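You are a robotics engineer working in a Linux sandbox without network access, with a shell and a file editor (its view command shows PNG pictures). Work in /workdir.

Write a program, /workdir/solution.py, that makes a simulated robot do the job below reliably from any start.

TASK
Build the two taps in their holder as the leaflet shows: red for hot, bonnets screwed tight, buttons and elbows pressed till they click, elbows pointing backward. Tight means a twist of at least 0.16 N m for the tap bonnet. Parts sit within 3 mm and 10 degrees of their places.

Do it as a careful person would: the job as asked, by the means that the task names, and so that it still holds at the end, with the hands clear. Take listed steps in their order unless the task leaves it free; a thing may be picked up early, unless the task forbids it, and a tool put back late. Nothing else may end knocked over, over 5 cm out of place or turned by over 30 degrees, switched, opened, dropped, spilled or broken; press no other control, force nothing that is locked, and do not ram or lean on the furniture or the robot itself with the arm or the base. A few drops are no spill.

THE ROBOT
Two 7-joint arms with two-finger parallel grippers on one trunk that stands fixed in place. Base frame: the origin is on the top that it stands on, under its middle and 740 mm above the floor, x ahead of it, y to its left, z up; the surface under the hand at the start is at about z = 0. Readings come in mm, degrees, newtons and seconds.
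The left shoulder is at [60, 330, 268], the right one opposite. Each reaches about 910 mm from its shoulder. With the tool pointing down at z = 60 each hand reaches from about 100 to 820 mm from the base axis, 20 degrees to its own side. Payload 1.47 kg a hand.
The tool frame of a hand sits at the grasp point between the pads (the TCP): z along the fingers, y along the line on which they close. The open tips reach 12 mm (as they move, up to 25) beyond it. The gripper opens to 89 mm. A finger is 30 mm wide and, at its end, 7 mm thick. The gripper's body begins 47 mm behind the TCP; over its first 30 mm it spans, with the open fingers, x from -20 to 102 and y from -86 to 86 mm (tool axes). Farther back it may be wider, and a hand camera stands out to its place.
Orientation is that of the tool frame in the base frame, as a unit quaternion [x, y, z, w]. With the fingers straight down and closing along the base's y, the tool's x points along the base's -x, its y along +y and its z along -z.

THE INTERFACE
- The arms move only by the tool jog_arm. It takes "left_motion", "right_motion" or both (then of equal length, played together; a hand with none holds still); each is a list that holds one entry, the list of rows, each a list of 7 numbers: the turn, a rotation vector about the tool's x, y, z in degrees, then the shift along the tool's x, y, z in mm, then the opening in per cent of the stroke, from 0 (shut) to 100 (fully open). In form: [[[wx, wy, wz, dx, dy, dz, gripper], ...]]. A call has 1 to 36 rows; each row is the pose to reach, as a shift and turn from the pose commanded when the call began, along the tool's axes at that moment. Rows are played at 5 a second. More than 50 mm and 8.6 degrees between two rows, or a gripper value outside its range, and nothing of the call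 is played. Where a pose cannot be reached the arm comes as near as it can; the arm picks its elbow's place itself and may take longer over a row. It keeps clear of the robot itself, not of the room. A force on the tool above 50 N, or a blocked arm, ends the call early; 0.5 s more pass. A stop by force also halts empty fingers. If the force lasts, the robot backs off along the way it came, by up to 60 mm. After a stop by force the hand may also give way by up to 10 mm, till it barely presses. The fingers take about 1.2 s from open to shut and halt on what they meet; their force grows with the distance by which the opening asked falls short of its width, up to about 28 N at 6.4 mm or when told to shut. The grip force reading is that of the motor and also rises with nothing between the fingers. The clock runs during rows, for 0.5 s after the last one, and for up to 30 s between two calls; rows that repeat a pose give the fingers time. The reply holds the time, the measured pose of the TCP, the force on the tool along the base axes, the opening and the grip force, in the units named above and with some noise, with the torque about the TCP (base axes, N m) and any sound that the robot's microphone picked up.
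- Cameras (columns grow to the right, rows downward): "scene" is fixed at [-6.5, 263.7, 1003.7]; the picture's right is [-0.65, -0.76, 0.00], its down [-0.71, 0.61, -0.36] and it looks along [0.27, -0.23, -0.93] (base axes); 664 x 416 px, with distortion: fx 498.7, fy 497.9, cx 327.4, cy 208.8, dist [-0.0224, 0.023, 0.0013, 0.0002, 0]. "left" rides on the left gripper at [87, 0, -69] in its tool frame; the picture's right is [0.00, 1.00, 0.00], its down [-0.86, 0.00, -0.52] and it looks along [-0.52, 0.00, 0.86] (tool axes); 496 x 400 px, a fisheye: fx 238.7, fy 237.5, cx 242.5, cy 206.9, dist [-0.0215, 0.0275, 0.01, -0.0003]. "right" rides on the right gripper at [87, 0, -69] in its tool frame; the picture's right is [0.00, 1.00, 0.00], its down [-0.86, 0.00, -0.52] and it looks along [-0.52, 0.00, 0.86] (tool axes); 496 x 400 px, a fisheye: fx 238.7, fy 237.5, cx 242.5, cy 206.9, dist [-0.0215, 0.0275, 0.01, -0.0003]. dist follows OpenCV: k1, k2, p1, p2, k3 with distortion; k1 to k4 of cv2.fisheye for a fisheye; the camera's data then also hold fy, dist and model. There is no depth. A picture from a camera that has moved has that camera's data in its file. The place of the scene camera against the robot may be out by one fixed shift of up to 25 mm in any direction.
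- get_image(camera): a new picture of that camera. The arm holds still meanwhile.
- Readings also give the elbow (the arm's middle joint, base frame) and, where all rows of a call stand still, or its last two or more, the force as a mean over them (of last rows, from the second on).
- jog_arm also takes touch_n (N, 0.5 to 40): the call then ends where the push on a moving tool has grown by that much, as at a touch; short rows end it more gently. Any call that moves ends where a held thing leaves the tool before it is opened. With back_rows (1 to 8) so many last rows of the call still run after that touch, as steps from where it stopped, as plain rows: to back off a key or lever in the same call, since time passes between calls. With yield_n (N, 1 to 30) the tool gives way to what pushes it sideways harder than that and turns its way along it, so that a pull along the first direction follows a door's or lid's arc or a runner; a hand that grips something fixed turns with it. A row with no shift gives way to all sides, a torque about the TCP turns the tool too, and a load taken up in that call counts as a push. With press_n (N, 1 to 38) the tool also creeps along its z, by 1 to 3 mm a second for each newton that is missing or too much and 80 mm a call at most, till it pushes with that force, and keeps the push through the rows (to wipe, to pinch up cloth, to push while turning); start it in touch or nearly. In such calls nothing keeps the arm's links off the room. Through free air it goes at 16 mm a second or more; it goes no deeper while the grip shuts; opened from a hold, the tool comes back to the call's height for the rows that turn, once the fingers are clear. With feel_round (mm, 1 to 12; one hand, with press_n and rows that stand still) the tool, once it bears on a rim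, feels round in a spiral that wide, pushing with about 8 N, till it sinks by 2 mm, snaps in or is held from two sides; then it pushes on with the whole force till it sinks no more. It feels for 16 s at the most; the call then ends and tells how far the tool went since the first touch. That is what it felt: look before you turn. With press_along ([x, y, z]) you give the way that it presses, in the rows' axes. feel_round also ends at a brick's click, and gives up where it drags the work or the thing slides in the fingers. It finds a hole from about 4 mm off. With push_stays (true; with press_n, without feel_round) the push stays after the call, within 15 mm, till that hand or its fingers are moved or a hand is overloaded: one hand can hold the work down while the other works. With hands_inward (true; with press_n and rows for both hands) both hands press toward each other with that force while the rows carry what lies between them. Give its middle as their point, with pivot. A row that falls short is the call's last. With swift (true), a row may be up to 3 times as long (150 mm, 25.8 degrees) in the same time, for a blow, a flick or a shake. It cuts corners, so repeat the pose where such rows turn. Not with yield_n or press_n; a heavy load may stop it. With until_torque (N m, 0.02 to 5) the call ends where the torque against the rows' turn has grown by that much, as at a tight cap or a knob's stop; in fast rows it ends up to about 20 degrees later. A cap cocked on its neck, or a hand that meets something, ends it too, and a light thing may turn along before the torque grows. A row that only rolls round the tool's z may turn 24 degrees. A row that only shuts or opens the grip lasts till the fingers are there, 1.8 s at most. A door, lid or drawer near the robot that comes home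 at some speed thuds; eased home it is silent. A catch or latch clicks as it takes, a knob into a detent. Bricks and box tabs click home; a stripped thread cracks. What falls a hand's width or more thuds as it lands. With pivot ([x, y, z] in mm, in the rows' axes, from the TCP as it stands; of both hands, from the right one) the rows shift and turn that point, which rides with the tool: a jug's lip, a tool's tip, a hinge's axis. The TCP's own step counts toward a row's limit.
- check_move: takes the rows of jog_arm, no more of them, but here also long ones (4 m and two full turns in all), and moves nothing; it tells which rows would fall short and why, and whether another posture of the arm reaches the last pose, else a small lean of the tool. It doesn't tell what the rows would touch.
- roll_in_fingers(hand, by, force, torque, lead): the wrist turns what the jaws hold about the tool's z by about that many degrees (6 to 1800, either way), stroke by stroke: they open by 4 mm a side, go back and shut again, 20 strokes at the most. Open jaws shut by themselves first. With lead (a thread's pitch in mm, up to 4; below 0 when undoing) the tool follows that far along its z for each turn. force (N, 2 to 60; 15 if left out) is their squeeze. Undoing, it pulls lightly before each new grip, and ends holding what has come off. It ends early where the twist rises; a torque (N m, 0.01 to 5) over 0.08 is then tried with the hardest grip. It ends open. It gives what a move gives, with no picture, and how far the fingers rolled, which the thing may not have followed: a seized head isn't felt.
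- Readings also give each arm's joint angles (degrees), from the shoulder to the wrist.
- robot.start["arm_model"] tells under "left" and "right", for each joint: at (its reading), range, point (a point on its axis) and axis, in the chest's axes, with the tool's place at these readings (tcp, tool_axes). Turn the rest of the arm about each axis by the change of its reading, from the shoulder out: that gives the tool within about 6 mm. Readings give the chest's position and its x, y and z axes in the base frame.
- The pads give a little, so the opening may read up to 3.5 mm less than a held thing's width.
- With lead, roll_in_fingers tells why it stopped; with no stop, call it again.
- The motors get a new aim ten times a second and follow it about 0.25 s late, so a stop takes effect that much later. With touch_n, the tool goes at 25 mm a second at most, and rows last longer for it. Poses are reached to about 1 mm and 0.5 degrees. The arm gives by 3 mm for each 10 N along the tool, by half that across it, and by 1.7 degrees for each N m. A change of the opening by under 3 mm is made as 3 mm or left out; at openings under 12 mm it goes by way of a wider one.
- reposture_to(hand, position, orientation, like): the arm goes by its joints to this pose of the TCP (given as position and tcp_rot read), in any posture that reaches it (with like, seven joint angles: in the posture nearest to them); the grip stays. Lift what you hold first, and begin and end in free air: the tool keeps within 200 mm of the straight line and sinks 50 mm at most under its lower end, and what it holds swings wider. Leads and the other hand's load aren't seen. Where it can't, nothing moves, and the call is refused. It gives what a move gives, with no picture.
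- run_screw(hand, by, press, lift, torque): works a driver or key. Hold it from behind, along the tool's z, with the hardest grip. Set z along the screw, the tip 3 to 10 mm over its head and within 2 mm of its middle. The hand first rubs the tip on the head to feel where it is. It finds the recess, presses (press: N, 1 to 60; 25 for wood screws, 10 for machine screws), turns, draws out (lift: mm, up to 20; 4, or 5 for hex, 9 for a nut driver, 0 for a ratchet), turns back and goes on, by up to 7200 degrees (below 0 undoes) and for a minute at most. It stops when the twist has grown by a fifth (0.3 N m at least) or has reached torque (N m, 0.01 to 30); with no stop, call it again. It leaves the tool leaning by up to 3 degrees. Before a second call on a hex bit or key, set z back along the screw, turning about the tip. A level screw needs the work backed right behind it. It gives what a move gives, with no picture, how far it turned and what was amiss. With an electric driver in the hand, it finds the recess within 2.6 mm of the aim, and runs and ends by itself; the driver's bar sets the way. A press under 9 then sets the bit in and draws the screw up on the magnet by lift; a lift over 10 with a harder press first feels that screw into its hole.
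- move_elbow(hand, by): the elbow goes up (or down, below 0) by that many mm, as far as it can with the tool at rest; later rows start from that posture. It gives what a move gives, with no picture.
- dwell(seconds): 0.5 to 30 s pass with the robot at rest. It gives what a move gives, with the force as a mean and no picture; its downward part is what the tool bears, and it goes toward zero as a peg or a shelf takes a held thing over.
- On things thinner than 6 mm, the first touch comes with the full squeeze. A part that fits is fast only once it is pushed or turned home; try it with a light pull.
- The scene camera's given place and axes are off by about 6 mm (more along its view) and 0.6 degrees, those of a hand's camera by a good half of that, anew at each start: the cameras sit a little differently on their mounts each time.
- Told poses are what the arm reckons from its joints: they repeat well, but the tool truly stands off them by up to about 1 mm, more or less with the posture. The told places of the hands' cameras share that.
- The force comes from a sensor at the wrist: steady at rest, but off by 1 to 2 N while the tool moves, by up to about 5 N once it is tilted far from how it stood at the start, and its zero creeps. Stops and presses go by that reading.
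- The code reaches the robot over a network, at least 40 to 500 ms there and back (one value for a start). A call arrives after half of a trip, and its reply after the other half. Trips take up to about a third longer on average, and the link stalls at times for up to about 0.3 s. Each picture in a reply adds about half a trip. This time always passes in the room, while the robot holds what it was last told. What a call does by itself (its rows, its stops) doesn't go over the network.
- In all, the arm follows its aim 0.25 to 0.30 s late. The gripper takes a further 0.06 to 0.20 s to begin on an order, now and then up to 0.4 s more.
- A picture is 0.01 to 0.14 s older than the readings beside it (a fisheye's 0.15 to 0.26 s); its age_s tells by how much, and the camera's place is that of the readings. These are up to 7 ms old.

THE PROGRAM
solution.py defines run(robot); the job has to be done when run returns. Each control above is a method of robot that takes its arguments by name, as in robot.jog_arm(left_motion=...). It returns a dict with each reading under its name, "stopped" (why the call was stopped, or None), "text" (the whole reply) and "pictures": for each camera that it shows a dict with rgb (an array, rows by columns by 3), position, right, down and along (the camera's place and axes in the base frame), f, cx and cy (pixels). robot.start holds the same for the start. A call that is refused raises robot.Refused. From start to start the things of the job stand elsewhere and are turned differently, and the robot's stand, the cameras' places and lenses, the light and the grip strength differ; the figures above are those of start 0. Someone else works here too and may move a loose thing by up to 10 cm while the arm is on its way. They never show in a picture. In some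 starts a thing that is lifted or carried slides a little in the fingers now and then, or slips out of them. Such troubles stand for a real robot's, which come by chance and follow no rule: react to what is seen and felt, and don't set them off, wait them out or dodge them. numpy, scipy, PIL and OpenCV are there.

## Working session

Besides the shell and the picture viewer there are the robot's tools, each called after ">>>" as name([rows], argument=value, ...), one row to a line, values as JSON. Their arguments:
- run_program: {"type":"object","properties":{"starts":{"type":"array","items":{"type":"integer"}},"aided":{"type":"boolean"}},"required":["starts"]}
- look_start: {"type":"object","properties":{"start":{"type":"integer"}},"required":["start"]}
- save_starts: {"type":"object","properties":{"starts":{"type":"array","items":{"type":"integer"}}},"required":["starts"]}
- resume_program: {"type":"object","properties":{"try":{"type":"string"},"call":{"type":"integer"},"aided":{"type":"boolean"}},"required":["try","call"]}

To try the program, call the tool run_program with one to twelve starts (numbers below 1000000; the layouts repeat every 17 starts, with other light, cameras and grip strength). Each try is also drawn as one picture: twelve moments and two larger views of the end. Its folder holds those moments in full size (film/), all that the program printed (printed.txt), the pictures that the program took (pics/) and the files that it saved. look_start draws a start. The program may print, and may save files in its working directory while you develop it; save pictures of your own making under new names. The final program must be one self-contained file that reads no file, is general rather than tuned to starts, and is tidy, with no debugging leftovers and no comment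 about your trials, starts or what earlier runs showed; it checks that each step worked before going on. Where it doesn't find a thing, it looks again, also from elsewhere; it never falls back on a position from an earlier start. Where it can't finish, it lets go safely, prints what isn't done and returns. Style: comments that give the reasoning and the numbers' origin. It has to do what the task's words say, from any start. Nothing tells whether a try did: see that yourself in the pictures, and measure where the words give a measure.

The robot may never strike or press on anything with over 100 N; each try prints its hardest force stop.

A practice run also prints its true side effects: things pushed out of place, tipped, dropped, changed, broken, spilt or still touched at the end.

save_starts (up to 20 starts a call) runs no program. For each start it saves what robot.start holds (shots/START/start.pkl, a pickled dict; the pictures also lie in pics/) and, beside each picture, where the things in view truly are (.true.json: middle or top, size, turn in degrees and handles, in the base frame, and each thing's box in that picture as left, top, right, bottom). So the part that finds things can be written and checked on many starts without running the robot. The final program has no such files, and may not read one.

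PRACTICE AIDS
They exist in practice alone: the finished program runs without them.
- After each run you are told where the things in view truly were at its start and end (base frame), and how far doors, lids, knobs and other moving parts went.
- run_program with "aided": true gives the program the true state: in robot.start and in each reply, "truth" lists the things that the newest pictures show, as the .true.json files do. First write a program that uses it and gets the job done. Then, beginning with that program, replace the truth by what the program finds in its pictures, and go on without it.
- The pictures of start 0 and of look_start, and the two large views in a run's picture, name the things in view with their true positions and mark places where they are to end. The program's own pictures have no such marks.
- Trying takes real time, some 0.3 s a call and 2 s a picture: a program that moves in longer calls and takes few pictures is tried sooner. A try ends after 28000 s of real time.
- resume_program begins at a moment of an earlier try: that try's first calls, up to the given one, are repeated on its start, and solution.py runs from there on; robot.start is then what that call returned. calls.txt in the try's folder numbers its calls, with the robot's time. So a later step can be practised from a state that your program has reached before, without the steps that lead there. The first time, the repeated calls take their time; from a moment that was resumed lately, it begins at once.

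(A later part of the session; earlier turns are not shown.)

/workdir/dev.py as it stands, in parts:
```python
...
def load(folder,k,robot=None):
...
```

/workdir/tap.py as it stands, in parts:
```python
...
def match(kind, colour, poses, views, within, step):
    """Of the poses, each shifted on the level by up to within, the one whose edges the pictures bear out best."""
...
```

```bash
cd /workdir && cat src/75_handling.py src/80_job.py dev.py sol_dev.py build.sh
```

```text
# ---------------------------------------------------------------- handling a part

TOUCH = 4.0   # N; the force reading is off by up to 2 N while the tool moves

# How far apart the tries lie when a part does not go in: about the play that it has there.
PLAY = {"block": 0.7, "seal": 0.8, "plunger": 1.5, "spring": 2.0, "washer": 1.0, "bonnet": 0.9, "button": 0.8, "elbow": 0.6}
# The aim itself, then two rings round it.
TRIES = np.array([np.zeros(3)] + [turn(Z, bearing) @ X * far for far, bearings in (
    (1, (0, 180, 60, 240, 120, 300)), (1.9, (30, 210, 90, 270, 150, 330)), (2.7, (0, 180, 60, 240, 120, 300))) for bearing in bearings])


def holds(arm, grip):
    """Whether the opening is the part's width; pads and rubber give, so it may read up to 3.5 mm less."""
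    return arm.opening == 0 and -3.5 < arm.width - grip.width < 2


def let_go(arm, grip):
    arm.fingers(grip.open)
    arm.move(standing_off(arm.aim), step=10)


def pick(arm, grip, room):
    """Takes a part that has just been seen closely, and lifts it."""
    part, arm.opening = grip.part, grip.open
    arm.travel(standing_off(grip.pick), room)
    seen = refine(part, [arm.look()])
    if seen.score < 0.4 * part.score or np.linalg.norm(seen.middle - part.middle) > 2.5:
        raise Trouble(f"the {part.kind} is no longer where it was seen")
    if arm.move(grip.pick, step=4, touch_n=TOUCH + 1):
        if np.linalg.norm((arm.pose - grip.pick)[:3, 3]) > 2.5:
            arm.move(standing_off(grip.pick), step=10)
            raise Trouble(f"the fingers met something on the way to the {part.kind}")
        arm.move(shifted(arm.aim, 1.2 * Z))
    arm.fingers(0)
    if not holds(arm, grip):
        width = arm.width
        let_go(arm, grip)
        raise Trouble(f"the fingers shut to {width:.1f} mm, which is not the {part.kind}")
    # The fingers centre the part between them; along the pads it stays where it was.
    grip.held = shifted(grip.held, (np.linalg.inv(arm.pose) @ part.T - grip.held)[:3, 3] * (1, 0, 1))


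def carry(arm, grip, T, room):
    """Takes the held part to a pose in free air."""
    arm.travel(grip.tool_for(T), room, placed(grip.held, grip.part.shape.cloud[::7]))
    if not holds(arm, grip):
        raise Trouble(f"the {grip.part.kind} slipped out")


def has_slid(arm, grip):
    """Looks at the held part and, if it has slid or swung in the fingers, corrects the grip.

    One picture gives no depth, so the part is taken to have slid the way its weight pulls.
    """
    shot, part = arm.look(), grip.part
    start, closing = arm.pose @ grip.held, arm.pose[:3, 1]
    middle = placed(start, np.mean(GRIPS[part.kind][:2]) * Z)
    down = unit(closing * closing[2] - Z)

    def place(slide, aside=0.0, swing=0.0):
        return pose(turn(closing, swing), middle + slide * down + aside * closing) @ shifted(start, -middle)

    options = [(slide, 0, swing) for slide in np.arange(-1, 12, 0.5) for swing in range(-30, 31, 6)]
    poses = np.array([place(*option) for option in options])
    rough = match(part.kind, part.colour, poses, [shot], 0, 1)[0]
    x = np.array(options[np.abs(poses - rough.T).sum((1, 2)).argmin()], float)
    agree = rough.score
    if not part.shape.coils:
        finer, agree = adjust(lambda more, _: place(*(x + more)), rough.edges, (3, 0.5, 4), [shot], (3, 2))
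        x += finer
    slid = agree > 0.4 and (abs(x[0]) > 1.2 or abs(x[2]) > 6)
    if slid:
        grip.held = np.linalg.inv(arm.pose) @ place(*x)
    return slid, x, agree


def put_down(arm, grip, T, room):
    """Sets the held part down on the bench, in a pose that it can rest in."""
    carry(arm, grip, shifted(T, 15 * Z), room)
    if arm.move(grip.tool_for(shifted(T, 0.3 * Z)), step=2, touch_n=TOUCH):
        arm.move(shifted(arm.aim, 1.2 * Z))
    let_go(arm, grip)


def insert(arm, grip, seat, target, entry, room):
    """Lowers the held part on to its seat and lets go.

    seat is the place on the map, target the same as this arm has measured it, and entry the place of
    the stem's loose top, which the part has to find first.
    """
    kind = grip.part.kind
    mouth, rest, highest = SEATS[kind]
    for _ in range(3):
        seating = best_seating(arm, grip, seat, room, arm.q)
        if seating is None:
            raise Trouble(f"the {kind} does not fit in as it is held")
        goal = target @ np.linalg.inv(seat) @ seating[1]
        lowest, off = goal[2, 3] - target[2, 3], (entry - target[:3, 3]) * (1, 1, 0)

        def at(height, aside):
            return grip.tool_for(shifted(goal, (height - lowest) * Z + aside))

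        carry(arm, grip, shifted(goal, (max(mouth, 96 * (kind == "bonnet")) + 15 - lowest) * Z + off), room)
        if not has_slid(arm, grip)[0]:
            break
    for aside in TRIES * PLAY[kind]:
        stop = arm.move(at(mouth + 3, off + aside), step=4, touch_n=TOUCH)
        stop = stop or arm.move(at(max(mouth - 4, lowest), off + aside), at(lowest, aside * (not off.any())), step=1.5, touch_n=TOUCH)
        if not holds(arm, grip):
            raise Trouble(f"the {kind} slipped out")
        height = (arm.pose @ grip.held)[2, 3] - target[2, 3]
        if height < highest + 1:
            if stop:
                arm.move(shifted(arm.aim, 1.2 * Z))
            let_go(arm, grip)
            return
        arm.move(shifted(arm.aim, max(mouth + 3 - height, 3) * Z), step=4)
    raise Trouble(f"the {kind} does not go in")


def upright(arms, points, yaws, spins, fingers, room):
    """The arm and the turn in which a hand, fingers down, can stand at a point and turn through the spins.

    points holds the place as each arm reckons it; the arm that is already out has the first call.
    """
    options = []
    for arm in arms:
        for yaw in yaws:
            poses = np.array([pose(tool_axes(yaw + spin), points[arm]) for spin in spins])
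            merit, q = merits(arm, poses, max(fingers), room)
            margin = room.elbowroom(placed(poses, finger_points(*fingers)), 1).min()
            if np.isfinite(merit).all() and np.abs(np.diff(q, axis=0)).max(initial=0) < 60:
                options.append((merit.min() + min(margin, 8) / 4 - arm.parked - abs(q[0, 6] - arm.q[6]) / 400, arm, yaw))
    if not options:
        raise Trouble("no hand can stand upright there")
    return max(options, key=lambda option: option[0])[1:]


def press(arm, touch, most, room):
    """Presses with the shut fingertips, which meet the part at the pose touch, till it clicks; tells whether it did."""
    arm.opening = 0.0
    arm.travel(shifted(touch, 8 * Z), room)
    arm.wait()
    zero, arm.heard = arm.force, ""
    arm.move(shifted(touch, -2 * Z), step=1.2, touch_n=TOUCH)
    for _ in range(16):
        push = arm.force - zero
        if "snap" in arm.heard or push[2] > most:
            break
        # Under load the arm also gives sideways, by 0.15 mm a newton; left so, that would tip the block.
        arm.move(shifted(arm.aim, np.r_[0.15 * push[:2], -1.3]))
    arm.move(shifted(arm.aim, 20 * Z), step=5)
    return "snap" in arm.heard


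# ---------------------------------------------------------------- the job

# The leaflet's steps; all but the first are done for both taps.
STEPS = [("block", "white")] + [(kind, colour) for kind in ("seal", "plunger", "spring", "washer", "bonnet", "button", "elbow")
                                for colour in SIDES]
# How high a part's lower end stands over the holder's foot in the finished tap.
HOME = {"block": 10, "seal": 38, "plunger": 50, "spring": 55, "washer": 69.5, "bonnet": 56, "button": 88, "elbow": 50.3}
COLOURS = {"block": "white", "seal": "orange", "spring": "steel", "washer": "brass", "bonnet": "white"}
TWIST = 0.28   # N m; well over the 0.16 asked for, and under half of what the thread bears


class Job:
    def __init__(self, robot):
        self.robot = robot
        self.arms = [Arm(robot, side) for side in ("left", "right")]
        for arm, other in (self.arms, self.arms[::-1]):
            arm.other = other
        self.bench = Bench(self.arms)
        # The block and the tops of the stems have play. Where they were last seen is kept in the holder's frame.
        self.block, self.stems = pose(p=PLATE * Z), {}
        self.done = []

    @property
    def arm(self):
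        """The arm that is out."""
        return min(self.arms, key=lambda arm: arm.parked)

    def seat(self, kind, tap, arm=None):
        """The frame under a part's place, level with the holder's foot: on the map, or as an arm finds it."""
        point = np.array([POST * (kind == "elbow"), SPACING * SIDES.get(tap, 0), 50])
        if arm is None or kind == "block":
            return (arm or self.bench).holder @ pose(p=point * (1, 1, 0))
        return arm.holder @ pose(turn(Z, heading(self.block[:3, 0])), placed(self.block, point) * (1, 1, 0))

    def part(self, kind, tap, height, arm=None):
        return Part(kind, COLOURS.get(kind, tap), shifted(self.seat(kind, tap, arm), height * Z))

    def bring(self, kind, tap):
        """Finds a part, takes it to its seat, with a stop on the way if need be, and lets go of it there."""
        bench, seat = self.bench, self.seat(kind, tap)
        for _ in range(3):
            part, best = find(kind, tap, seat, self.arms, bench)
            arm, grip = best.arm, best.grip
            pick(arm, grip, bench.room())
            bench.forget(part)
            room = bench.room()
            try:
                if best.stop is None:
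                    target = self.seat(kind, tap, arm)
                    entry = placed(arm.holder, self.stems[tap]) if kind in ("spring", "washer", "bonnet") else target[:3, 3]
                    insert(arm, grip, seat, target, entry, room)
                    bench.missed = seat[:3, 3]
                    return
                put_down(arm, grip, best.stop, room)
                bench.loose.append(Part(kind, part.colour, best.stop, 1.0))
            except Trouble:
                bench.missed = arm.pose[:3, 3]
                if holds(arm, grip):
                    put_down(arm, grip, grip.part.T, room)
                    bench.loose.append(part)
                raise

    def look(self, kind, tap, height):
        """Looks at the block and at a part that should stand at a height on it; gives the pictures and the part as seen."""
        arm = self.arm
        point = shifted(self.seat(kind, tap), 60 * Z)[:3, 3]
        shots = look_round(arm, self.bench, point, 150, 3, arm.pose[:3, :3])
        if len(shots) < 2:
            arm = arm.other
            shots = look_round(arm, self.bench, point, 150, 3, tool_axes(heading(point - arm.foot) + 90 * arm.sign))
        others = [self.part(*step, HOME[step[0]], arm) for step in self.done[1:] if step[0] in ("bonnet", "button", "elbow")]
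        part = self.part(kind, tap, height, arm)
        block = Part("block", "white", arm.holder @ self.block)
        block = refine(block, shots, tilt=0.5, rise=0.5, among=others + [part] * (kind in ("bonnet", "button")))
        local = np.linalg.inv(arm.holder) @ block.T
        if block.score < 0.3 or np.linalg.norm(local[:3, 3] - PLATE * Z) > 2.5 or np.linalg.norm(rotvec(local[:3, :3])) > 3:
            if kind != "block":
                raise Trouble("the block does not sit in its holder")
            return shots, None
        self.block = local
        if kind in ("plunger", "spring", "washer"):
            chamber = Part("chamber", "white", shifted(self.seat(kind, tap, arm), PLATE * Z))
            plunger = refine(self.part("plunger", tap, HOME["plunger"], arm), shots, tilt=2, rise=3,
                             among=[chamber] + [part] * (kind == "washer"))
            self.stems[tap] = placed(np.linalg.inv(arm.holder) @ plunger.T, plunger.shape.height * Z)
            if kind == "plunger":
                return shots, plunger
            return shots, refine(part, shots, tilt=3, rise=3, among=[plunger])
        if kind == "seal":
            # Deep in the chamber it shows only from above, by its colour.
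            shot = max(shots, key=lambda shot: unit(shot.eye - part.middle)[2])
            face = shot.project(placed(part.T, tube(5, 12, 12, 2)))
            part.score = float(shot.sample(face[None], shot.tints(["orange"])[..., 0]).mean())
            return shots, part
        if kind == "elbow":
            poses = np.array([part.T @ pose(turn(Z, spin)) for spin in range(0, 360, 8)])
            part = match(kind, tap, poses, shots, 1.2, 1.2)[0]
        return shots, block if kind == "block" else refine(part, shots, tilt=3, rise=3)

    def sits(self, kind, tap, height, slack):
        """The part as seen, if it stands on its seat within slack of a height; else None."""
        part = self.look(kind, tap, height)[1]
        if part is not None:
            off = np.linalg.inv(self.seat(kind, tap, self.arm)) @ part.T
            least = 0.1 if kind == "spring" else 0.3
            if part.score > least and abs(off[2, 3] - height) < slack and np.hypot(*off[:2, 3]) < 3 and off[2, 2] > 0.99:
                return part
        return None

    def over(self, kind, tap, height):
        return {arm: shifted(self.seat(kind, tap, arm), height * Z)[:3, 3] for arm in self.arms}

    def screw(self, tap):
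        """Screws a bonnet down a turn at a time; the hand drifts as it rolls, so it is centred again for each."""
        room, width = self.bench.room(), GRIPS["bonnet"][2]
        points = self.over("bonnet", tap, SEATS["bonnet"][1] + 7 + reach(width))
        arm, yaw = upright(self.arms, points, range(0, 360, 30), (0, -35, -70, -35, 0, 35, 70), (width, width + 10), room)
        at = pose(tool_axes(yaw), points[arm])
        arm.opening = width + 10
        arm.travel(standing_off(at), room)
        # The thread's pitch is 2 mm and it is four turns long.
        for turns in range(7):
            if arm.move(shifted(at, -2 * min(turns, 4) * Z), step=4, touch_n=TOUCH + 2):
                break
            reply = arm.read(self.robot.roll_in_fingers(hand=arm.side, by=360, force=25, torque=TWIST, lead=2))
            arm.aim = arm.pose
            if reply["stopped"]:
                arm.move(standing_off(arm.aim), step=10)
                return "torque asked for" in reply["stopped"]
        arm.move(standing_off(arm.aim), step=10)
        return False

    def aim_elbow(self, tap, spin):
        """Takes a loose elbow by its top, with the nozzle between the fingers, and turns it by spin."""
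        room, spins = self.bench.room(), np.linspace(0, spin, int(abs(spin) / 20) + 2)
        # Held this high, the links of the fingers pass over the buttons.
        points = self.over("elbow", tap, 71 + reach(18))
        nozzle = heading(self.bench.holder[:3, 0]) - spin
        arm, yaw = upright(self.arms, points, (nozzle, nozzle + 180), spins, (18, 28), room)
        at = pose(tool_axes(yaw), points[arm])
        arm.opening = 28
        arm.travel(standing_off(at), room)
        if not arm.move(at, step=3, touch_n=TOUCH):
            arm.fingers(0)
            arm.move(*(pose(tool_axes(yaw + spin), points[arm]) for spin in spins[1:]))
            arm.fingers(28)
        arm.move(standing_off(arm.aim), step=10)

    def click(self, kind, tap):
        # A button clicks at about 10 N and an elbow at about 22; either stands 1 mm higher till then.
        points = self.over(kind, tap, HOME[kind] + SHAPES[kind].height + 1 + reach(0))
        room = self.bench.room()
        arm, yaw = upright(self.arms, points, range(0, 360, 30), (0,), (0,), room)
        return press(arm, pose(tool_axes(yaw), points[arm]), 24 if kind == "button" else 36, room)

    def fasten(self, kind, tap, part):
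        """Screws or presses a part home that stands loose on its seat; tells whether it is there."""
        clicked = False
        for _ in range(5):
            if kind == "bonnet":
                tight = self.screw(tap)
                if self.sits(kind, tap, HOME[kind], 1.5) and tight:
                    return True
                continue
            spin = -heading((np.linalg.inv(self.bench.holder) @ part.T)[:3, 0]) if kind == "elbow" else 0
            if abs(spin) > (7 if clicked else 4):
                # Turning an elbow undoes its catch.
                self.aim_elbow(tap, spin)
                clicked = False
            elif clicked:
                return True
            else:
                clicked = self.click(kind, tap)
            part = self.sits(kind, tap, HOME[kind] + (not clicked), 2.5)
            if part is None:
                break
        return False

    def fit(self, kind, tap):
        """One step of the leaflet."""
        rest, name = SEATS[kind][1], kind if kind == "block" else f"{tap} tap's {kind}"
        for _ in range(6):
            try:
                self.bring(kind, tap)
            except Trouble as trouble:
                print(f"The {name}: {trouble}.")
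            self.bench.fitted.append(self.part(kind, tap, rest))
            part = self.sits(kind, tap, rest, 3)
            if part is not None:
                if rest != HOME[kind] and not self.fasten(kind, tap, part):
                    break
                self.bench.fitted[-1] = self.part(kind, tap, HOME[kind])
                self.done.append((kind, tap))
                return
            self.bench.fitted.pop()
        raise Trouble(f"the {name} could not be fitted")

    def clear_hands(self):
        for arm in self.arms:
            if not arm.parked:
                arm.park(self.bench.room())


def run(robot):
    job = Job(robot)
    try:
        survey(job.arms, job.bench)
        for step in STEPS:
            job.fit(*step)
        print("Both taps are built.")
    except Trouble as trouble:
        print(f"Stopped: {trouble}. Not done:", ", ".join(f"{kind} ({tap})" for kind, tap in STEPS[len(job.done):]))
    job.clear_hands()
"""Development harness: logs to log.txt, compares with truth, saves state for resuming."""
import sys,pickle,time,copy,traceback,glob,os,functools
import tap
from tap import *
np.set_printoptions(precision=1,suppress=True,linewidth=220)
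class G: n=0; t=0; truth=[]; job=None; shots=[]; f=None; reply={}
def log(*a):
    if G.f is None: G.f=open('log.txt','w')
    print(f'{G.n:4d}',*a,file=G.f,flush=True)
class Proxy:
    def __init__(s,r): s._r=r; s.start=r.start; s.Refused=r.Refused
    def __getattr__(s,k):
        f=getattr(s._r,k)
        def call(**kw):
            G.n+=1
            try: r=f(**kw)
            except s.Refused as e: log('REFUSED',k,str(e)[:200]); raise
            G.t=r.get('t',G.t); G.reply=r
            if r.get('truth'): t=r['truth']; G.truth=t.get('things',t) if isinstance(t,dict) else t
            if r.get('stopped') or r.get('heard'):
                side='left' if 'left_motion' in kw or kw.get('hand')=='left' else 'right'
                log('   *',k,(r.get('stopped') or '')[:70],r.get('heard') or '',r.get(side+'_contact_force'))
            return r
        return call
def true(kind,p):
    c=[t for t in G.truth if kind in t['name']]
    return min(c,key=lambda t:np.linalg.norm(np.array(t['centre'])-p)) if c else None
def centre(part):
    z={'plunger':23,'bonnet':12,'block':28,'elbow':13.5}.get(part.kind,part.shape.middle[2])
    return placed(part.T,np.array([22.5*(part.kind=='block')+8*(part.kind=='elbow'),0,z]))
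def vs(part,R=np.eye(3)):
    t=true(part.kind,part.middle)
    return '' if t is None else f"true-est {(np.array(t['centre'])-centre(part))@R} tilt {t['tilt']}/{np.degrees(np.arccos(part.T[2,2].clip(-1,1))):.0f}"
def wrapf(owner,name,after=None,before=None):
    f=getattr(owner,name)
    @functools.wraps(f)
    def g(*a,**k):
        if before: before(*a,**k)
        try: r=f(*a,**k)
        except Trouble as e:
            if not getattr(e,'told',0): e.told=1; log('TROUBLE in',name,e)
            raise
        if after: after(r,*a,**k)
        return r
    setattr(owner,name,g)
lean=lambda T:round(np.degrees(np.arcsin(T[2,0].clip(-1,1))))
def shot_after(r,s,*a):
    m=copy.copy(s); m.rgb=None; m.n=G.n; s.n=G.n; G.shots.append(m)
Part.__getstate__=lambda s:{k:v for k,v in s.__dict__.items() if k!='shape'}
def _set(s,d): s.__dict__.update(d); s.shape=SHAPES[s.kind]
Part.__setstate__=_set
def save(job,kind,tap_):
    k=len(job.done); log(f'==== {k} {kind} {tap_} t{G.t:.0f} cpu{time.process_time():.0f}')
    b=copy.copy(job.bench); b.fixed=None
    if not os.path.exists('clutter.pkl'): pickle.dump([c.astype(np.float32) for c in b.clutter],open('clutter.pkl','wb'))
    b.clutter=None
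    arms=[{a:v for a,v in A.__dict__.items() if a not in('robot','other')} for A in job.arms]
    pickle.dump((G.n,b,arms,{a:v for a,v in job.__dict__.items() if a not in('robot','arms','bench')}),open(f'state{k:02d}.pkl','wb'))
    pickle.dump(G.shots,open('shots.pkl','wb'))
def load(folder,k,robot=None):
    n,b,arms,rest=pickle.load(open(f'{folder}/state{k:02d}.pkl','rb'))
    job=Job.__new__(Job); job.__dict__.update(rest); job.robot=robot; job.arms=[]
    for d in arms:
        A=Arm.__new__(Arm); A.__dict__.update(d); A.robot=robot; job.arms.append(A)
    job.arms[0].other,job.arms[1].other=job.arms[::-1]
    fresh=Bench(job.arms)
    for a,v in fresh.__dict__.items(): b.__dict__.setdefault(a,v)
    b.fixed=fresh.fixed; b.clutter=[c.astype(float) for c in pickle.load(open(f'{folder}/clutter.pkl','rb'))]; job.bench=b
    return n,job
def shots(folder,a=0,b=10**9):
    out=[]
    files=sorted((f for f in glob.glob(f'{folder}/pics/*.png') if not os.path.basename(f).startswith('000')),key=lambda f:int(os.path.basename(f).split('_')[0]))
    meta=pickle.load(open(f'{folder}/shots.pkl','rb'))
    for s,f in zip(meta,files[len(files)-len(meta):]):
        if a<=s.n<=b:
            s.rgb=cv2.imread(f)[...,::-1].astype(np.float32); out.append(s)
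    return out
def hook():
    wrapf(Shot,'__init__',shot_after)
    wrapf(Job,'fit',before=save)
    wrapf(Arm,'reposture',before=lambda A,T,q:log('   repost',A.side,'z',round(T[2,3]),'w',A.width,A.q.round(),(q-A.q).round()))
    wrapf(tap,'calibrate',lambda r,arm,sh:log('cal',arm.side,len(sh),round(r,2),arm.mount,arm.holder[:3,3]))
    wrapf(tap,'survey',lambda r,arms,b:log('found',sorted((p.kind[:4]+p.colour[0]) for p in b.loose),[round(float(s.score),2) for s in b.specks if s.score>.2]))
    wrapf(tap,'look_round',lambda r,arm,b,p,d,c,R:len(r)<c and log(' views',len(r),'of',c))
    wrapf(tap,'inspect',lambda r,arm,b,p,R:log(' inspect',arm.side,p.kind,p.middle,'GONE' if r is None else f'score {r.score:.2f} moved {r.middle-p.middle} {vs(r)}'))
    wrapf(tap,'search',lambda r,arms,b,p:log(' search',p,[(q.kind,q.middle.round()) for q in b.loose]))
    wrapf(tap,'pick',lambda r,arm,g,room:log(' picked',arm.side,'lean',lean(g.pick),'w',round(g.worth,1),'width',arm.width,'grip at',placed(g.held,np.mean(GRIPS[g.part.kind][:2])*Z)))
    wrapf(tap,'put_down',lambda r,arm,g,T,room:log(' put down',T[:3,3]))
    wrapf(tap,'has_slid',lambda r,arm,g:log(' in hand',r[0],r[1],round(r[2],2),'w',arm.width,'lean',lean(arm.pose),vs(Part(g.part.kind,g.part.colour,arm.pose@g.held),arm.pose[:3,:3])))
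    def at_let(arm,g):
        T=np.linalg.inv(arm.holder)@arm.pose@g.held; log(' let go at',T[:3,3],'F',arm.force,'w',arm.width)
    wrapf(tap,'let_go',before=at_let)
    for n in('insert','carry','find','upright'): wrapf(tap,n)
    wrapf(tap,'press',lambda r,arm,T,m,room:log(' press',r))
    def looked(r,job,kind,tp,h):
        p=r[1]; H=np.linalg.inv(job.arm.holder); T=None if p is None else H@p.T
        log(' look',kind,'block',job.block[:3,3],rotvec(job.block[:3,:3]),'part',None if p is None else f'{T[:3,3]} rot {rotvec(T[:3,:3])} score {p.score:.2f} {vs(p)}','stem',job.stems.get(tp) if kind in('plunger','spring','washer') else '')
    wrapf(Job,'look',looked)
    wrapf(Job,'screw',lambda r,job,tp:log(' screwed',r))
    wrapf(Job,'aim_elbow',lambda r,job,tp,spin:log(' turned elbow',round(spin)))
def finish():
    log(f'END t{G.t:.0f} cpu{time.process_time():.0f}'); pickle.dump(G.shots,open('shots.pkl','wb'))
def run(robot):
    hook()
    try: tap.run(Proxy(robot))
    except Exception: log(traceback.format_exc()); print('CRASH',traceback.format_exc()[-150:])
    finish()
def resume(robot,folder,k,last=15):
    hook(); robot=Proxy(robot); G.n,job=load('/workdir/runs/'+folder,k,robot)
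    try:
        for step in STEPS[k:last]: job.fit(*step)
        print('done')
    except Trouble as e: print('Stopped',e)
    except Exception: log(traceback.format_exc()); print('CRASH',traceback.format_exc()[-150:])
    try: job.clear_hands()
    finally: finish()
import sys
sys.path.insert(0,'/workdir')
from dev import run
#!/bin/bash
cd /workdir; cat src/*.py > tap.py; python3 -m py_compile tap.py
```

```bash
cd /workdir && ls runs | tail -20 && cat runs/028_start132/log.txt | cut -c1-220 | tail -70
```

```text
025_start106
025_start107
025_start108
025_start109
025_start110
026_start111
026_start112
026_start113
026_start114
026_start115
026_start116
026_start117
026_start118
027_start126
027_start128
027_start132
028_start126
028_start128
028_start132
028_start135
 391    repost right z 93 w 16.9 [ 62.  10.  18. 130. -16.  72. 166.] [ 42.   0. -43.   0.   6.  -2.  -6.]
 394    * jog_arm stopped in row 8 (right hand): the force on the tool changed by as muc  [-1.2, -0.7, 0.5]
 395  let go at [-129.9   39.8    4.5] F [-1.1 -0.8  0. ] w 16.9
 398  put down [167.4 -30.5  -0.3]
 399    repost right z 130 w 0.0 [ 91. -21. -31. 153. -15.  47. 149.] [-31.   3.  31.   0.  15.  -1. -12.]
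 408  look seal block [-0.  -0.2  9.7] [-0.2 -0.2 -0.1] part [ -0.5 -41.9  38. ] rot [ 0.   0.  -0.1] score 0.00 true-est [ 0.2 83.2 -0.4] tilt 0/0 stem 
 421    repost right z 360 w 0.0 [ 51. -33.  10. 130.  20.  69. 130.] [  23.   -7.  -10.    6.  -31.   -2. -278.]
 425  inspect right seal [167.4 -30.5   5.7] score 0.68 moved [ 0.6 -4.1  0. ] true-est [-0.   0.6  0.3] tilt 0/0
 432  picked right lean 0 w 4.0 width 16.9 grip at [ 0.2  0.  23.3]
 435  in hand True [ -0.6  -0.1 -36.3] 0.7 w 16.9 lean 0 true-est [-0.9 -0.  -0. ] tilt 1/36
 435 TROUBLE in insert the seal does not fit in as it is held
 436    repost right z 93 w 16.9 [  74.   14.  -12.  125.   12.   77. -171.] [-36.   1.  37.   0.  -7.  -1.   6.]
 439    * jog_arm stopped in row 7 (right hand): the force on the tool changed by as muc  [-1.4, -0.6, 1.3]
 440  let go at [-129.    35.5    5.8] F [-1.4 -0.5  0.6] w 16.9
 443  put down [168.  -34.6  -0.3]
 448    repost right z 141 w 0.0 [ 13.  -7.  34. 138.   5.  47. 158.] [ 35.   1. -34.   0.  -5.  -0.   4.]
 454  look seal block [ 0.  -0.2  9.7] [-0.2 -0.3 -0.1] part [ -0.3 -42.1  38. ] rot [ 0.   0.  -0.1] score 0.00 true-est [-0.  83.4 -0.4] tilt 0/0 stem 
 460    repost right z 360 w 0.0 [  85.  -34.   -6.  132.  -16.   66. -142.] [ -8.  17.   6. -19.  16.  18. 294.]
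 470  inspect right seal [168.  -34.6   5.7] score 0.68 moved [-3.  -4.  -0.1] true-est [0.  0.6 0.4] tilt 0/0
 477  picked right lean 0 w 4.0 width 16.9 grip at [ 0.4  0.  23.7]
 480  in hand False [ -0.6   0.  -33.1] 0.39 w 16.9 lean 0 true-est [-0.3 -0.7 -0.9] tilt 0/0
 482  let go at [ -0.4 -42.   61.8] F [-0.4  0.1  0.2] w 16.9
 494  look seal block [-0.1 -0.2  9.6] [-0.2 -0.2 -0. ] part [ -0.3 -42.   38. ] rot [ 0.   0.  -0.1] score 1.00 true-est [ 1.   0.3 -0.4] tilt 0/0 stem 
 494 ==== 3 plunger red t1000 cpu35
 495    repost right z 330 w 0.0 [ 21. -54. -40. 129. -32.  96. -54.] [-66.  19.  40.   2.  32. -13. -36.]
 497    repost left z 169 w 0.0 [ 50. -99.  60. 156.  44. 107.  79.] [ 79.  56. -60.   5. -56. -29.  68.]
 502    repost left z 360 w 0.0 [122. -44.   5. 131. -10. 108. 138.] [  50.  -45.  -55.    8.  -36.    8. -269.]
 507    repost left z 360 w 0.0 [ 159.  -73.  -25.  134.  -27.  115. -146.] [-16. -20. -25.   7. -18.   3.   8.]
 512    repost left z 360 w 0.0 [ 134.  -78.  -23.  134.  -26.  119. -150.] [-300.  -23.  -27.    5.  -18.   10.  319.]
 514 TROUBLE in look_round fell short
 515    repost left z 360 w 0.0 [-169.  -88.  -21.  132.  -29.  132.  164.] [239.  79.  21. -27.  29. -48. -99.]
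 525  look plunger block [-0.1 -0.5  9.8] [-0.2 -0.3  0. ] part [ 1.8 42.2 49.4] rot [-0.   0.2  0.1] score 0.09 true-est [123.6 -32.  -49.7] tilt 0/0 stem [ 1.9 42.2 95.4]
 526    repost left z 169 w 0.0 [ 83. -57.  42. 161.  18.  80. 116.] [ 45.  14. -42.   0. -30.  -2.  32.]
 531    repost left z 360 w 0.0 [122. -43.   5. 130. -10. 108. 138.] [  51.  -45.  -55.    8.  -36.    8. -269.]
 536    repost left z 360 w 0.0 [ 159.  -73.  -25.  134.  -27.  115. -146.] [-16. -20. -25.   7. -18.   3.   8.]
 541    repost left z 360 w 0.0 [ 134.  -78.  -23.  134.  -26.  120. -150.] [-301.  -23.  -27.    5.  -18.   10.  319.]
 543 TROUBLE in look_round fell short
 544    repost left z 360 w 0.0 [-169.  -88.  -21.  132.  -29.  132.  164.] [240.  79.  21. -27.  29. -48. -99.]
 554  look plunger block [-0.1 -0.6  9.8] [-0.2 -0.2  0. ] part [ 0.  42.2 49.6] rot [-0.1  0.1 -0.2] score 0.05 true-est [125.4 -32.1 -49.9] tilt 0/0 stem [ 0.1 42.3 95.6]
 555    repost left z 169 w 0.0 [ 83. -57.  42. 161.  18.  80. 115.] [ 45.  15. -42.   0. -30.  -2.  32.]
 560    repost left z 360 w 0.0 [122. -44.   5. 131. -10. 108. 138.] [  51.  -45.  -55.    8.  -36.    8. -269.]
 565    repost left z 360 w 0.0 [ 159.  -73.  -25.  134.  -27.  115. -146.] [-17. -20. -25.   7. -17.   3.   8.]
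 570    repost left z 360 w 0.0 [ 134.  -78.  -23.  134.  -26.  119. -150.] [-300.  -23.  -27.    5.  -19.   10.  319.]
 572 TROUBLE in look_round fell short
 573    repost left z 360 w 0.0 [-169.  -88.  -21.  132.  -29.  132.  165.] [240.  79.  21. -27.  29. -48. -99.]
 583  look plunger block [-0.1 -0.4  9.8] [-0.1 -0.2 -0. ] part [ 0.1 42.2 49.5] rot [-0.1 -0.1 -0.2] score 0.05 true-est [125.4 -32.1 -49.7] tilt 0/0 stem [ 0.  42.2 95.5]
 584    repost left z 169 w 0.0 [ 83. -57.  42. 161.  18.  80. 116.] [ 46.  14. -42.   0. -30.  -2.  32.]
 589    repost left z 360 w 0.0 [122. -43.   5. 130. -10. 108. 139.] [  51.  -45.  -55.    8.  -36.    8. -269.]
 594    repost left z 360 w 0.0 [ 159.  -73.  -25.  134.  -27.  115. -146.] [-16. -20. -25.   7. -18.   3.   8.]
 599    repost left z 360 w 0.0 [ 134.  -78.  -23.  134.  -26.  120. -150.] [-301.  -23.  -27.    5.  -19.   10.  319.]
 601 TROUBLE in look_round fell short
 602    repost left z 360 w 0.0 [-169.  -88.  -21.  132.  -29.  132.  165.] [ 239.   79.   21.  -27.   29.  -48. -100.]
 612  look plunger block [ 0.  -0.6  9.5] [-0.2 -0.2  0.1] part [-0.5 42.2 48.9] rot [-0.1  0.   0.6] score 0.05 true-est [126.  -32.1 -49.2] tilt 0/0 stem [-0.5 42.3 94.9]
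 613    repost left z 169 w 0.0 [ 83. -57.  42. 161.  18.  80. 116.] [ 45.  14. -42.   0. -30.  -2.  32.]
 618    repost left z 360 w 0.0 [122. -44.   5. 130. -10. 108. 138.] [  51.  -45.  -55.    8.  -36.    8. -269.]
 623    repost left z 360 w 0.0 [ 159.  -73.  -25.  134.  -27.  115. -146.] [-16. -20. -25.   7. -18.   3.   8.]
 628    repost left z 360 w 0.0 [ 134.  -78.  -23.  134.  -26.  119. -150.] [-300.  -23.  -27.    5.  -18.   10.  319.]
 630 TROUBLE in look_round fell short
 631    repost left z 360 w 0.0 [-169.  -88.  -21.  132.  -29.  132.  165.] [ 239.   79.   21.  -27.   29.  -48. -100.]
 641  look plunger block [-0.2 -0.5  9.5] [-0.2 -0.3  0. ] part [ 0.3 42.1 49.2] rot [-0.1  0.1  0.4] score 0.06 true-est [125.1 -32.  -49.4] tilt 0/0 stem [ 0.4 42.1 95.2]
 642    repost left z 169 w 0.0 [ 83. -57.  42. 161.  18.  80. 116.] [ 45.  14. -42.   0. -30.  -2.  32.]
 647    repost left z 360 w 0.0 [122. -44.   5. 130. -10. 108. 139.] [  50.  -45.  -55.    8.  -36.    8. -269.]
 652    repost left z 360 w 0.0 [ 159.  -73.  -25.  134.  -27.  115. -146.] [-16. -20. -25.   7. -18.   4.   8.]
 657    repost left z 360 w 0.0 [ 133.  -78.  -23.  134.  -26.  119. -150.] [-300.  -23.  -27.    5.  -19.   10.  320.]
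 659 TROUBLE in look_round fell short
 660    repost left z 360 w 0.0 [-169.  -88.  -21.  132.  -29.  132.  165.] [ 239.   79.   21.  -27.   29.  -48. -100.]
 670  look plunger block [-0.  -0.5  9.6] [-0.1 -0.3  0. ] part [ 1.4 42.  49.1] rot [-0.1  0.4  0. ] score 0.08 true-est [123.9 -31.9 -49.4] tilt 0/0 stem [ 1.7 42.1 95.1]
 670 TROUBLE in fit the red tap's plunger could not be fitted
 671    repost left z 330 w 0.0 [ 23. -55. -40. 129. -33.  98. -52.] [-68.  20.  40.   3.  33. -14. -38.]
 672 END t1413 cpu47
```

```bash
cd /workdir && cat runs/028_start135/log.txt | cut -c1-220 | tail -60; sed -n 1,30p runs/028_start135/calls.txt | cut -c1-200
```

```text
 242  picked left lean 0 w 4.0 width 16.5 grip at [ 0.   0.  23.4]
 245  in hand True [  0.3  -0.3 -32.1] 0.47 w 16.5 lean 0 true-est [-1.1 -0.1 -1.2] tilt 0/32
 245 TROUBLE in insert the seal does not fit in as it is held
 248    * jog_arm stopped in row 8 (left hand): the force on the tool changed by as much  [-0.3, -0.2, -0.6]
 249  let go at [-123.    -3.2    4.6] F [-0.4 -0.7 -1.5] w 16.5
 252  put down [175.4 -74.   -0.2]
 261  look seal block [ 1.  -0.2  9.7] [-0.4 -0.8 -0.1] part [ 0.4 42.  38. ] rot [ 0.  0. -0.] score 0.00 true-est [-123.9  -48.3  -38.2] tilt 0/0 stem 
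 262    repost left z 165 w 0.0 [ 51. -25.  27. 150.  14.  54. -38.] [ 28.   3. -27.   0. -14.  -1.  11.]
 275  inspect left seal [175.4 -74.    5.8] score 0.73 moved [ 0.  -3.7 -0.1] true-est [-0.4  0.7  0.4] tilt 0/0
 282  picked left lean 0 w 4.0 width 17.1 grip at [-0.3  0.  23.4]
 285  in hand True [ -0.3  -0.3 -33.5] 0.44 w 17.1 lean 0 true-est [-1.4 -0.3 -0.3] tilt 2/33
 285 TROUBLE in insert the seal does not fit in as it is held
 286    repost left z 93 w 16.8 [ 109.   -2.  -26.  149.  111.    2. -115.] [-26.  -0.  26.   0.  -1.   1.   2.]
 289    * jog_arm stopped in row 8 (left hand): the force on the tool changed by as much  [0.1, -0.8, -1.0]
 290  let go at [-123.4   -7.     4.9] F [-0.2 -1.1 -1.6] w 16.8
 293  put down [175.4 -77.7  -0.4]
 302  look seal block [ 1.  -0.2  9.8] [-0.4 -0.8  0. ] part [ 0.4 42.2 38. ] rot [ 0.   0.  -0.1] score 0.00 true-est [-123.9  -53.5  -38.2] tilt 0/0 stem 
 303    repost left z 165 w 0.0 [ 53. -29.  25. 153.  15.  55. -35.] [ 26.   3. -25.   0. -15.  -1.  12.]
 316  inspect left seal [175.4 -77.7   5.6] score 0.75 moved [-0.  -4.7 -0.1] true-est [-0.4  0.4  0.4] tilt 0/0
 323  picked left lean 0 w 4.0 width 16.8 grip at [-0.3  0.  22.8]
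 326  in hand False [  0.6  -0.2 -32.6] 0.39 w 16.8 lean 0 true-est [-0.3  0.1 -0.6] tilt 1/0
 328  let go at [-0.  41.5 62.6] F [ 0.4 -0.6 -0.1] w 16.8
 340  look seal block [0.9 0.  9.9] [-0.2 -0.8 -0.1] part [ 0.3 42.1 38. ] rot [0. 0. 0.] score 1.00 true-est [-0.7  1.5 -0.2] tilt 0/0 stem 
 340 ==== 2 seal blue t479 cpu28
 345    repost left z 97 w 0.0 [ 20. -54.   8. 180.   8.  54. 116.] [ 44. -15. -58.  -4. -57.  18.  41.]
 349    repost left z 360 w 0.0 [ 72. -62. -20. 135. -18. 105. 152.] [  31.  -32.  -30.    6.  -26.   15. -290.]
 354    repost left z 360 w 0.0 [  86.  -76.  -22.  135.  -24.  117. -157.] [-151.    6.   47.    1.   45.   -6.  222.]
 358  inspect left seal [226.7 332.6   6. ] score 0.79 moved [-0.6 -0.5 -0.4] true-est [-1.1  0.9  0.4] tilt 0/0
 359    repost left z 360 w 32.1 [-53. -69.  16. 137.  16. 110.  74.] [119.  26. -16.   2. -49.  13.  62.]
 366  picked left lean 50 w 2.6 width 16.8 grip at [-12.9   0.   23.6]
 366 TROUBLE in insert the seal does not fit in as it is held
 369  let go at [-72.2 402.5  -0. ] F [-0.7 -0.3  1.7] w 16.8
 372  put down [226.1 332.1  -0.4]
 383  look seal block [ 1.1 -0.1  9.5] [-0.5 -0.8 -0.1] part [  0.1 -41.8  38. ] rot [ 0.   0.  -0.1] score 0.00 true-est [-0.6 85.5 -0.2] tilt 0/0 stem 
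 385    repost left z 330 w 0.0 [ 17. -51. -38. 129. -29.  94. -56.] [-62.  16.  38.   2.  29. -11. -33.]
 388    repost right z 165 w 0.0 [ 41.  40.  38.  79. -26.  70. -12.] [ 26.  -6. -38.   1.  26.  -4. -14.]
 396    repost right z 360 w 0.0 [ 67.  36.   8.  45.  -5. 100. -40.] [ 10.  24.  17. -39. -18.  14.  50.]
 397 REFUSED reposture_to it found no way there; nothing moved
 397 TROUBLE in reposture the right arm cannot take a posture: it found no way there; nothing moved
 407  look seal block [0.9 0.  9.6] [-0.3 -0.9 -0. ] part [  0.4 -41.7  38. ] rot [ 0.   0.  -0.1] score 0.00 true-est [-0.6 84.9 -0.1] tilt 0/0 stem 
 415    repost right z 360 w 0.0 [ 64.  36.  14.  46.  -8.  99. -39.] [ 13.  24.  11. -40. -15.  14.  49.]
 416 REFUSED reposture_to it found no way there; nothing moved
 416 TROUBLE in reposture the right arm cannot take a posture: it found no way there; nothing moved
 426  look seal block [ 0.8 -0.   9.6] [-0.3 -0.9  0. ] part [  0.1 -41.7  38. ] rot [ 0.  0. -0.] score 0.00 true-est [-0.3 84.9 -0.1] tilt 0/0 stem 
 434    repost right z 360 w 0.0 [ 61.  37.  21.  44. -13. 100. -37.] [ 16.  23.   4. -38. -11.  13.  47.]
 435 REFUSED reposture_to it found no way there; nothing moved
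 435 TROUBLE in reposture the right arm cannot take a posture: it found no way there; nothing moved
 445  look seal block [ 0.7 -0.2  9.7] [-0.3 -0.8  0. ] part [  0.1 -41.8  38. ] rot [0.  0.  0.1] score 0.00 true-est [-0.3 85.  -0.1] tilt 0/0 stem 
 446    repost right z 165 w 0.0 [ 52.  36.  22.  79. -13.  67. -19.] [ 16.  -2. -22.   0.  13.  -1.  -7.]
 454    repost right z 360 w 0.0 [ 67.  36.   8.  45.  -5.  99. -40.] [ 10.  24.  17. -39. -18.  14.  50.]
 455 REFUSED reposture_to it found no way there; nothing moved
 455 TROUBLE in reposture the right arm cannot take a posture: it found no way there; nothing moved
 465  look seal block [ 0.7 -0.1  9.7] [-0.3 -0.7 -0. ] part [  0.1 -41.9  38. ] rot [0.  0.  0.1] score 0.00 true-est [-0.3 85.2 -0.1] tilt 0/0 stem 
 473    repost right z 360 w 0.0 [ 64.  36.  14.  45.  -8. 100. -39.] [ 13.  24.  11. -39. -15.  14.  48.]
 474 REFUSED reposture_to it found no way there; nothing moved
 474 TROUBLE in reposture the right arm cannot take a posture: it found no way there; nothing moved
 484  look seal block [ 0.6 -0.2  9.8] [-0.3 -0.8  0. ] part [  0.  -41.8  38. ] rot [ 0.  0. -0.] score 0.00 true-est [-0.2 85.  -0.1] tilt 0/0 stem 
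 484 TROUBLE in fit the blue tap's seal could not be fitted
 485    repost right z 330 w 0.0 [-10. -39. -24. 131. -15.  86. -73.] [-35.   4.  24.   1.  15.  -3. -17.]
 486 END t732 cpu38
1 2.3 s reposture_to
2 5.5 s reposture_to
3 13.2 s jog_arm
4 14.8 s reposture_to
5 15.9 s dwell
6 16.0 s get_image
7 17.4 s jog_arm
8 18.5 s dwell
9 18.6 s get_image
10 20.1 s jog_arm
11 21.1 s dwell
12 21.2 s get_image
13 22.7 s jog_arm
14 23.8 s dwell
15 23.8 s get_image
16 25.3 s jog_arm
17 26.6 s reposture_to
18 27.6 s dwell
19 27.7 s get_image
20 35.0 s jog_arm
21 36.3 s reposture_to
22 37.4 s dwell
23 37.5 s get_image
24 39.2 s jog_arm
25 40.2 s dwell
26 40.3 s get_image
27 41.9 s jog_arm
28 43.0 s dwell
29 43.0 s get_image
30 44.5 s jog_arm
```

```bash
cd /workdir && cat > /tmp/rp.py <<'E'
import re,glob,numpy as np
rows=[]
for f in glob.glob('runs/02[78]_start*'):
    T={}
    for l in open(f+'/calls.txt'):
        m=re.match(r'(\d+) ([\d.]+) s (\w+)',l)
        if m: T[int(m[1])]=(float(m[2]),m[3])
    for l in open(f+'/log.txt'):
        m=re.match(r'\s*(\d+)\s+repost (\w+) z (\d+) w ([\d.]+) \[(.*?)\] \[(.*?)\]',l)
        if m:
            n=int(m[1]); d=np.array(m[6].split(),float)
            if n in T and n+1 in T and T[n+1][1]=='reposture_to': rows.append((f[-3:],n,np.abs(d).max(),round(T[n+1][0]-T[n][0],1),d))
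rows.sort(key=lambda r:r[2])
seen=set()
for r in rows:
    k=(r[0],round(r[2]/6))
    if k in seen: continue
    seen.add(k); print(*r)
E
python3 /tmp/rp.py; grep -h REFUSED runs/028_start128/log.txt | head -3; grep -B3 REFUSED runs/028_start128/log.txt | head -8 | cut -c1-200
```

```text
128 186 13.0 1.4 [  0. -13.  -3.  11.  -1.   2.  -2.]
128 191 19.0 1.6 [ -4.  19.  -3. -17.  -1.  -2.  -7.]
126 304 20.0 1.3 [-20.   1.  20.   0.   6.  -0.  -4.]
132 115 20.0 1.6 [-20.   1.  19.   0.   5.  -0.  -4.]
126 261 21.0 1.1 [ 21.   1. -21.   0.  -6.  -0.   5.]
135 115 21.0 1.1 [-21.   1.  20.   0.   5.  -0.  -5.]
128 87 21.0 1.6 [-18.  -2.  21.   0.  -9.  -0.   6.]
132 30 22.0 1.7 [ 22.   2. -20.   0. -14.  -2.  13.]
126 20 28.0 1.3 [ 28.   4. -24.   1. -18.  -3.  17.]
135 20 28.0 1.3 [ 28.   4. -24.   0. -18.  -3.  17.]
132 20 28.0 1.7 [ 28.   4. -24.   0. -18.  -3.  17.]
128 20 28.0 1.7 [ 28.   4. -24.   1. -18.  -3.  17.]
126 282 33.0 1.3 [ 32.   1. -33.  -0.   5.  -1.  -4.]
128 127 34.0 1.8 [ 34.   3. -34.   0.  -8.  -0.   7.]
132 345 35.0 1.8 [-34.   1.  35.   1.  -7.  -2.   7.]
135 183 36.0 1.5 [ 30.  -4. -36.   0.  18.  -2. -11.]
126 327 40.0 1.6 [ 37.   1. -40.   0.  14.   0.  -9.]
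135 136 40.0 1.5 [-40.   6.  28.   1.  18.  -4. -19.]
132 136 40.0 1.8 [-40.   6.  28.   1.  18.  -4. -20.]
128 137 41.0 1.9 [ 41.  -0. -41.  -0.   1.   0.  -0.]
126 39 45.0 1.6 [ 45.   5. -42.   0. -15.  -2.  12.]
132 39 45.0 2.0 [ 45.   5. -42.   1. -14.  -2.  12.]
128 103 47.0 2.1 [-47.   6.  44.   0.  16.  -2. -13.]
135 74 48.0 1.8 [-48.   4.  47.   0.  12.  -1. -10.]
126 485 54.0 1.8 [-54.  12.  35.   2.  25.  -8. -28.]
128 111 54.0 2.2 [-54.  12.  35.   2.  25.  -8. -28.]
132 182 55.0 2.1 [-55.  12.  35.   2.  25.  -8. -28.]
126 256 57.0 1.9 [ 57.  41. -45.   5. -45. -25.  36.]
135 105 57.0 1.9 [-57.  10.  52.   1.  21.  -3. -17.]
128 145 61.0 2.3 [-61.  12.  56.   1.  24.  -4. -20.]
132 255 63.0 2.3 [-63.  17.  39.   2.  30. -11. -34.]
132 495 66.0 2.4 [-66.  19.  40.   2.  32. -13. -36.]
126 37 77.0 2.3 [-77.  26.  42.   4.  38. -19. -44.]
135 37 77.0 2.3 [-77.  26.  43.   4.  37. -19. -43.]
132 37 77.0 2.7 [-77.  26.  43.   4.  37. -19. -44.]
128 37 77.0 2.6 [-77.  26.  43.   4.  37. -19. -44.]
128 548 85.0 2.0 [-64.  -9.  85.  -2.  81.  10. -57.]
135 359 119.0 3.2 [119.  26. -16.   2. -49.  13.  62.]
126 1 121.0 3.1 [-121.    4.   46.    3.   27.    1.   48.]
128 1 127.0 3.5 [-127.   -8.   51.    6.   22.   10.   49.]
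132 184 183.0 4.7 [183. -56. -48.  14. -44.  28. -48.]
132 194 195.0 2.4 [-195.  -29.  -68.    1.  -63.   18.   92.]
132 189 218.0 5.3 [-99.   6.  49.   2.  50.  -7. 218.]
135 354 222.0 5.1 [-151.    6.   47.    1.   45.   -6.  222.]
132 1 232.0 5.7 [  27.  -13.  -42.    1.  -16.   16. -232.]
132 515 239.0 6.0 [239.  79.  21. -27.  29. -48. -99.]
132 502 269.0 6.7 [  50.  -45.  -55.    8.  -36.    8. -269.]
132 289 275.0 6.6 [   4.    9.    3.  -18.  -26.   22. -275.]
132 330 281.0 6.6 [  16.   -8.   -5.    6.  -28.   -1. -281.]
128 482 286.0 6.7 [ -3.  -9.  -3.   9.  23.  -5. 286.]
135 349 290.0 6.8 [  31.  -32.  -30.    6.  -26.   15. -290.]
132 460 294.0 6.8 [ -8.  17.   6. -19.  16.  18. 294.]
128 477 294.0 6.8 [   3.  -16.   -2.   23.  -16.  -20. -294.]
132 512 319.0 7.7 [-300.  -23.  -27.    5.  -18.   10.  319.]
 526 REFUSED reposture_to it found no way there; nothing moved
 549 REFUSED reposture_to it found no way there; nothing moved
 572 REFUSED reposture_to it found no way there; nothing moved
 517 ==== 3 plunger red t1088 cpu119
 518    repost left z 129 w 0.0 [ 67. -67.  -9. 179.  -8.  68.  82.] [ 43. -24. -41.  -5. -42.  27.  39.]
 525    repost left z 92 w 0.0 [ 43. -53. -35. 177. -33.  56. 175.] [-64.  -9.  85.  -2.  81.   9. -57.]
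 526 REFUSED reposture_to it found no way there; nothing moved
--
 539  look plunger block [ 0.3 -0.4 10.1] [-0.7 -0.   0. ] part [ 0.4 42.6 49. ] rot [-0.2 -0.1 -0.6] score 0.07 true-est [-60.   19.1 -49.6] tilt 0/0 stem [ 0.3 42.7 95. ]
 540    repost left z 360 w 0.0 [  37.  -24.   -1.  119.   -0.   85. -149.] [130. -74. -49.  19. -46.  43. 310.]
 548    repost left z 92 w 0.0 [ 43. -52. -35. 177. -33.  55. 175.] [-64.  -9.  85.  -2.  81.  10. -57.]
```

```bash
cd /workdir && python3 - <<'E'
import pickle,numpy as np
s=pickle.load(open('shots/0/start.pkl','rb'))
print(s.keys()); print(s['arm_model']['left']['range'], s['arm_model']['right']['range'])
E
cat tab.py | head -30; cat t3.py
```

```text
dict_keys(['stopped', 'text', 't', 'left_position', 'left_tcp_rot', 'left_contact_force', 'left_wrist_torque', 'left_grip_width', 'left_grasp_force', 'left_joint angles', 'left_elbow', 'right_position', 'right_tcp_rot', 'right_contact_force', 'right_wrist_torque', 'right_grip_width', 'right_grasp_force', 'right_joint angles', 'right_elbow', 'chest position', 'chest axes', 'pictures', 'arm_model'])
[[-175.0, 175.0], [-116.0, 118.0], [-175.0, 175.0], [-3.0, 181.0], [-175.0, 175.0], [-95.0, 178.0], [-175.0, 175.0]] [[-175.0, 175.0], [-116.0, 118.0], [-175.0, 175.0], [-3.0, 181.0], [-175.0, 175.0], [-95.0, 178.0], [-175.0, 175.0]]
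import json,pickle,glob,sys
import numpy as np
for s in range(17):
    th={}
    for c in ['scene','left','right']:
        for t in json.load(open(f'shots/{s}/pics/000_{c}.true.json'))['things']:
            th.setdefault((t['name'],tuple(t['centre'])),t)
    d=pickle.load(open(f'shots/{s}/start.pkl','rb'))
    print('== start',s,'scene cam',d['pictures']['scene']['position'],d['pictures']['scene']['f'],d['pictures']['scene']['rgb'].shape,'hand f',d['pictures']['left']['f'],d['pictures']['left']['rgb'].shape,d['pictures']['left']['model'],'chest',d['chest position'], 'sh',d['arm_model']['left']['point'][0])
    for k in sorted(th):
        t=th[k]; print('  %-18s'%t['name'],[int(x) for x in t['centre']],'yaw',t['yaw'],'tilt',t['tilt'], {a:b for a,b in t.items() if a not in('name','centre','size','yaw','tilt','box','foot_top_z')} or '')
from tap import *
import pickle,sys,time,ex
def setup(st):
    B=pickle.load(open(f'v/bench{st}.pkl','rb')); start=pickle.load(open(f'shots/{st%17}/start.pkl','rb'))
    arms=[Arm(ex.R0(start),s) for s in('left','right')]
    for a,o in (arms,arms[::-1]):
        a.other=o; a.pose=a.aim=a.rest; a.q=a.rest_q; a.holder=B.holder; a.parked=True
    B.fixed=Bench(arms).fixed
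    for p in B.loose+B.specks: p.shape=SHAPES[p.kind]
    return B,arms
if __name__=='__main__':
  for st in map(int,sys.argv[1:]):
    B,arms=setup(st); H=B.holder; out=[]; t0=time.time()
    for sp in sorted(B.specks,key=lambda s:-s.score)[:max(0,2-sum(p.kind=='spring' for p in B.loose))]: B.specks.remove(sp); B.loose.append(sp)
    for kind,col in STEPS:
            c=B.candidates(kind,col)
            if not c: continue
            p=c[0]; seat=H@pose(p=(POST*(kind=='elbow'),SIDES.get(col,0)*SPACING,0))
            P=plan(p,seat,arms,B); lean=lambda T:np.degrees(np.arcsin(T[2,0].clip(-1,1)))
            if P.arm is None: out.append(f'FAIL {kind} {p.middle.round()} up{p.T[2,2]:.1f}')
            elif P.stop is not None: out.append(f'RELAY {kind} w{P.worth:.1f} lean{lean(P.grip.pick):.0f} {P.stop[:2,3].round()}')
            elif P.worth<5.5: out.append(f'{kind} w{P.worth:.1f} lean{lean(P.grip.pick):.0f}')
            B.forget(p); B.fitted.append(Part(kind,p.colour,shifted(seat,HOME[kind]*Z)))
    print(st,'%.0fs'%(time.time()-t0),' | '.join(out),flush=True)
```

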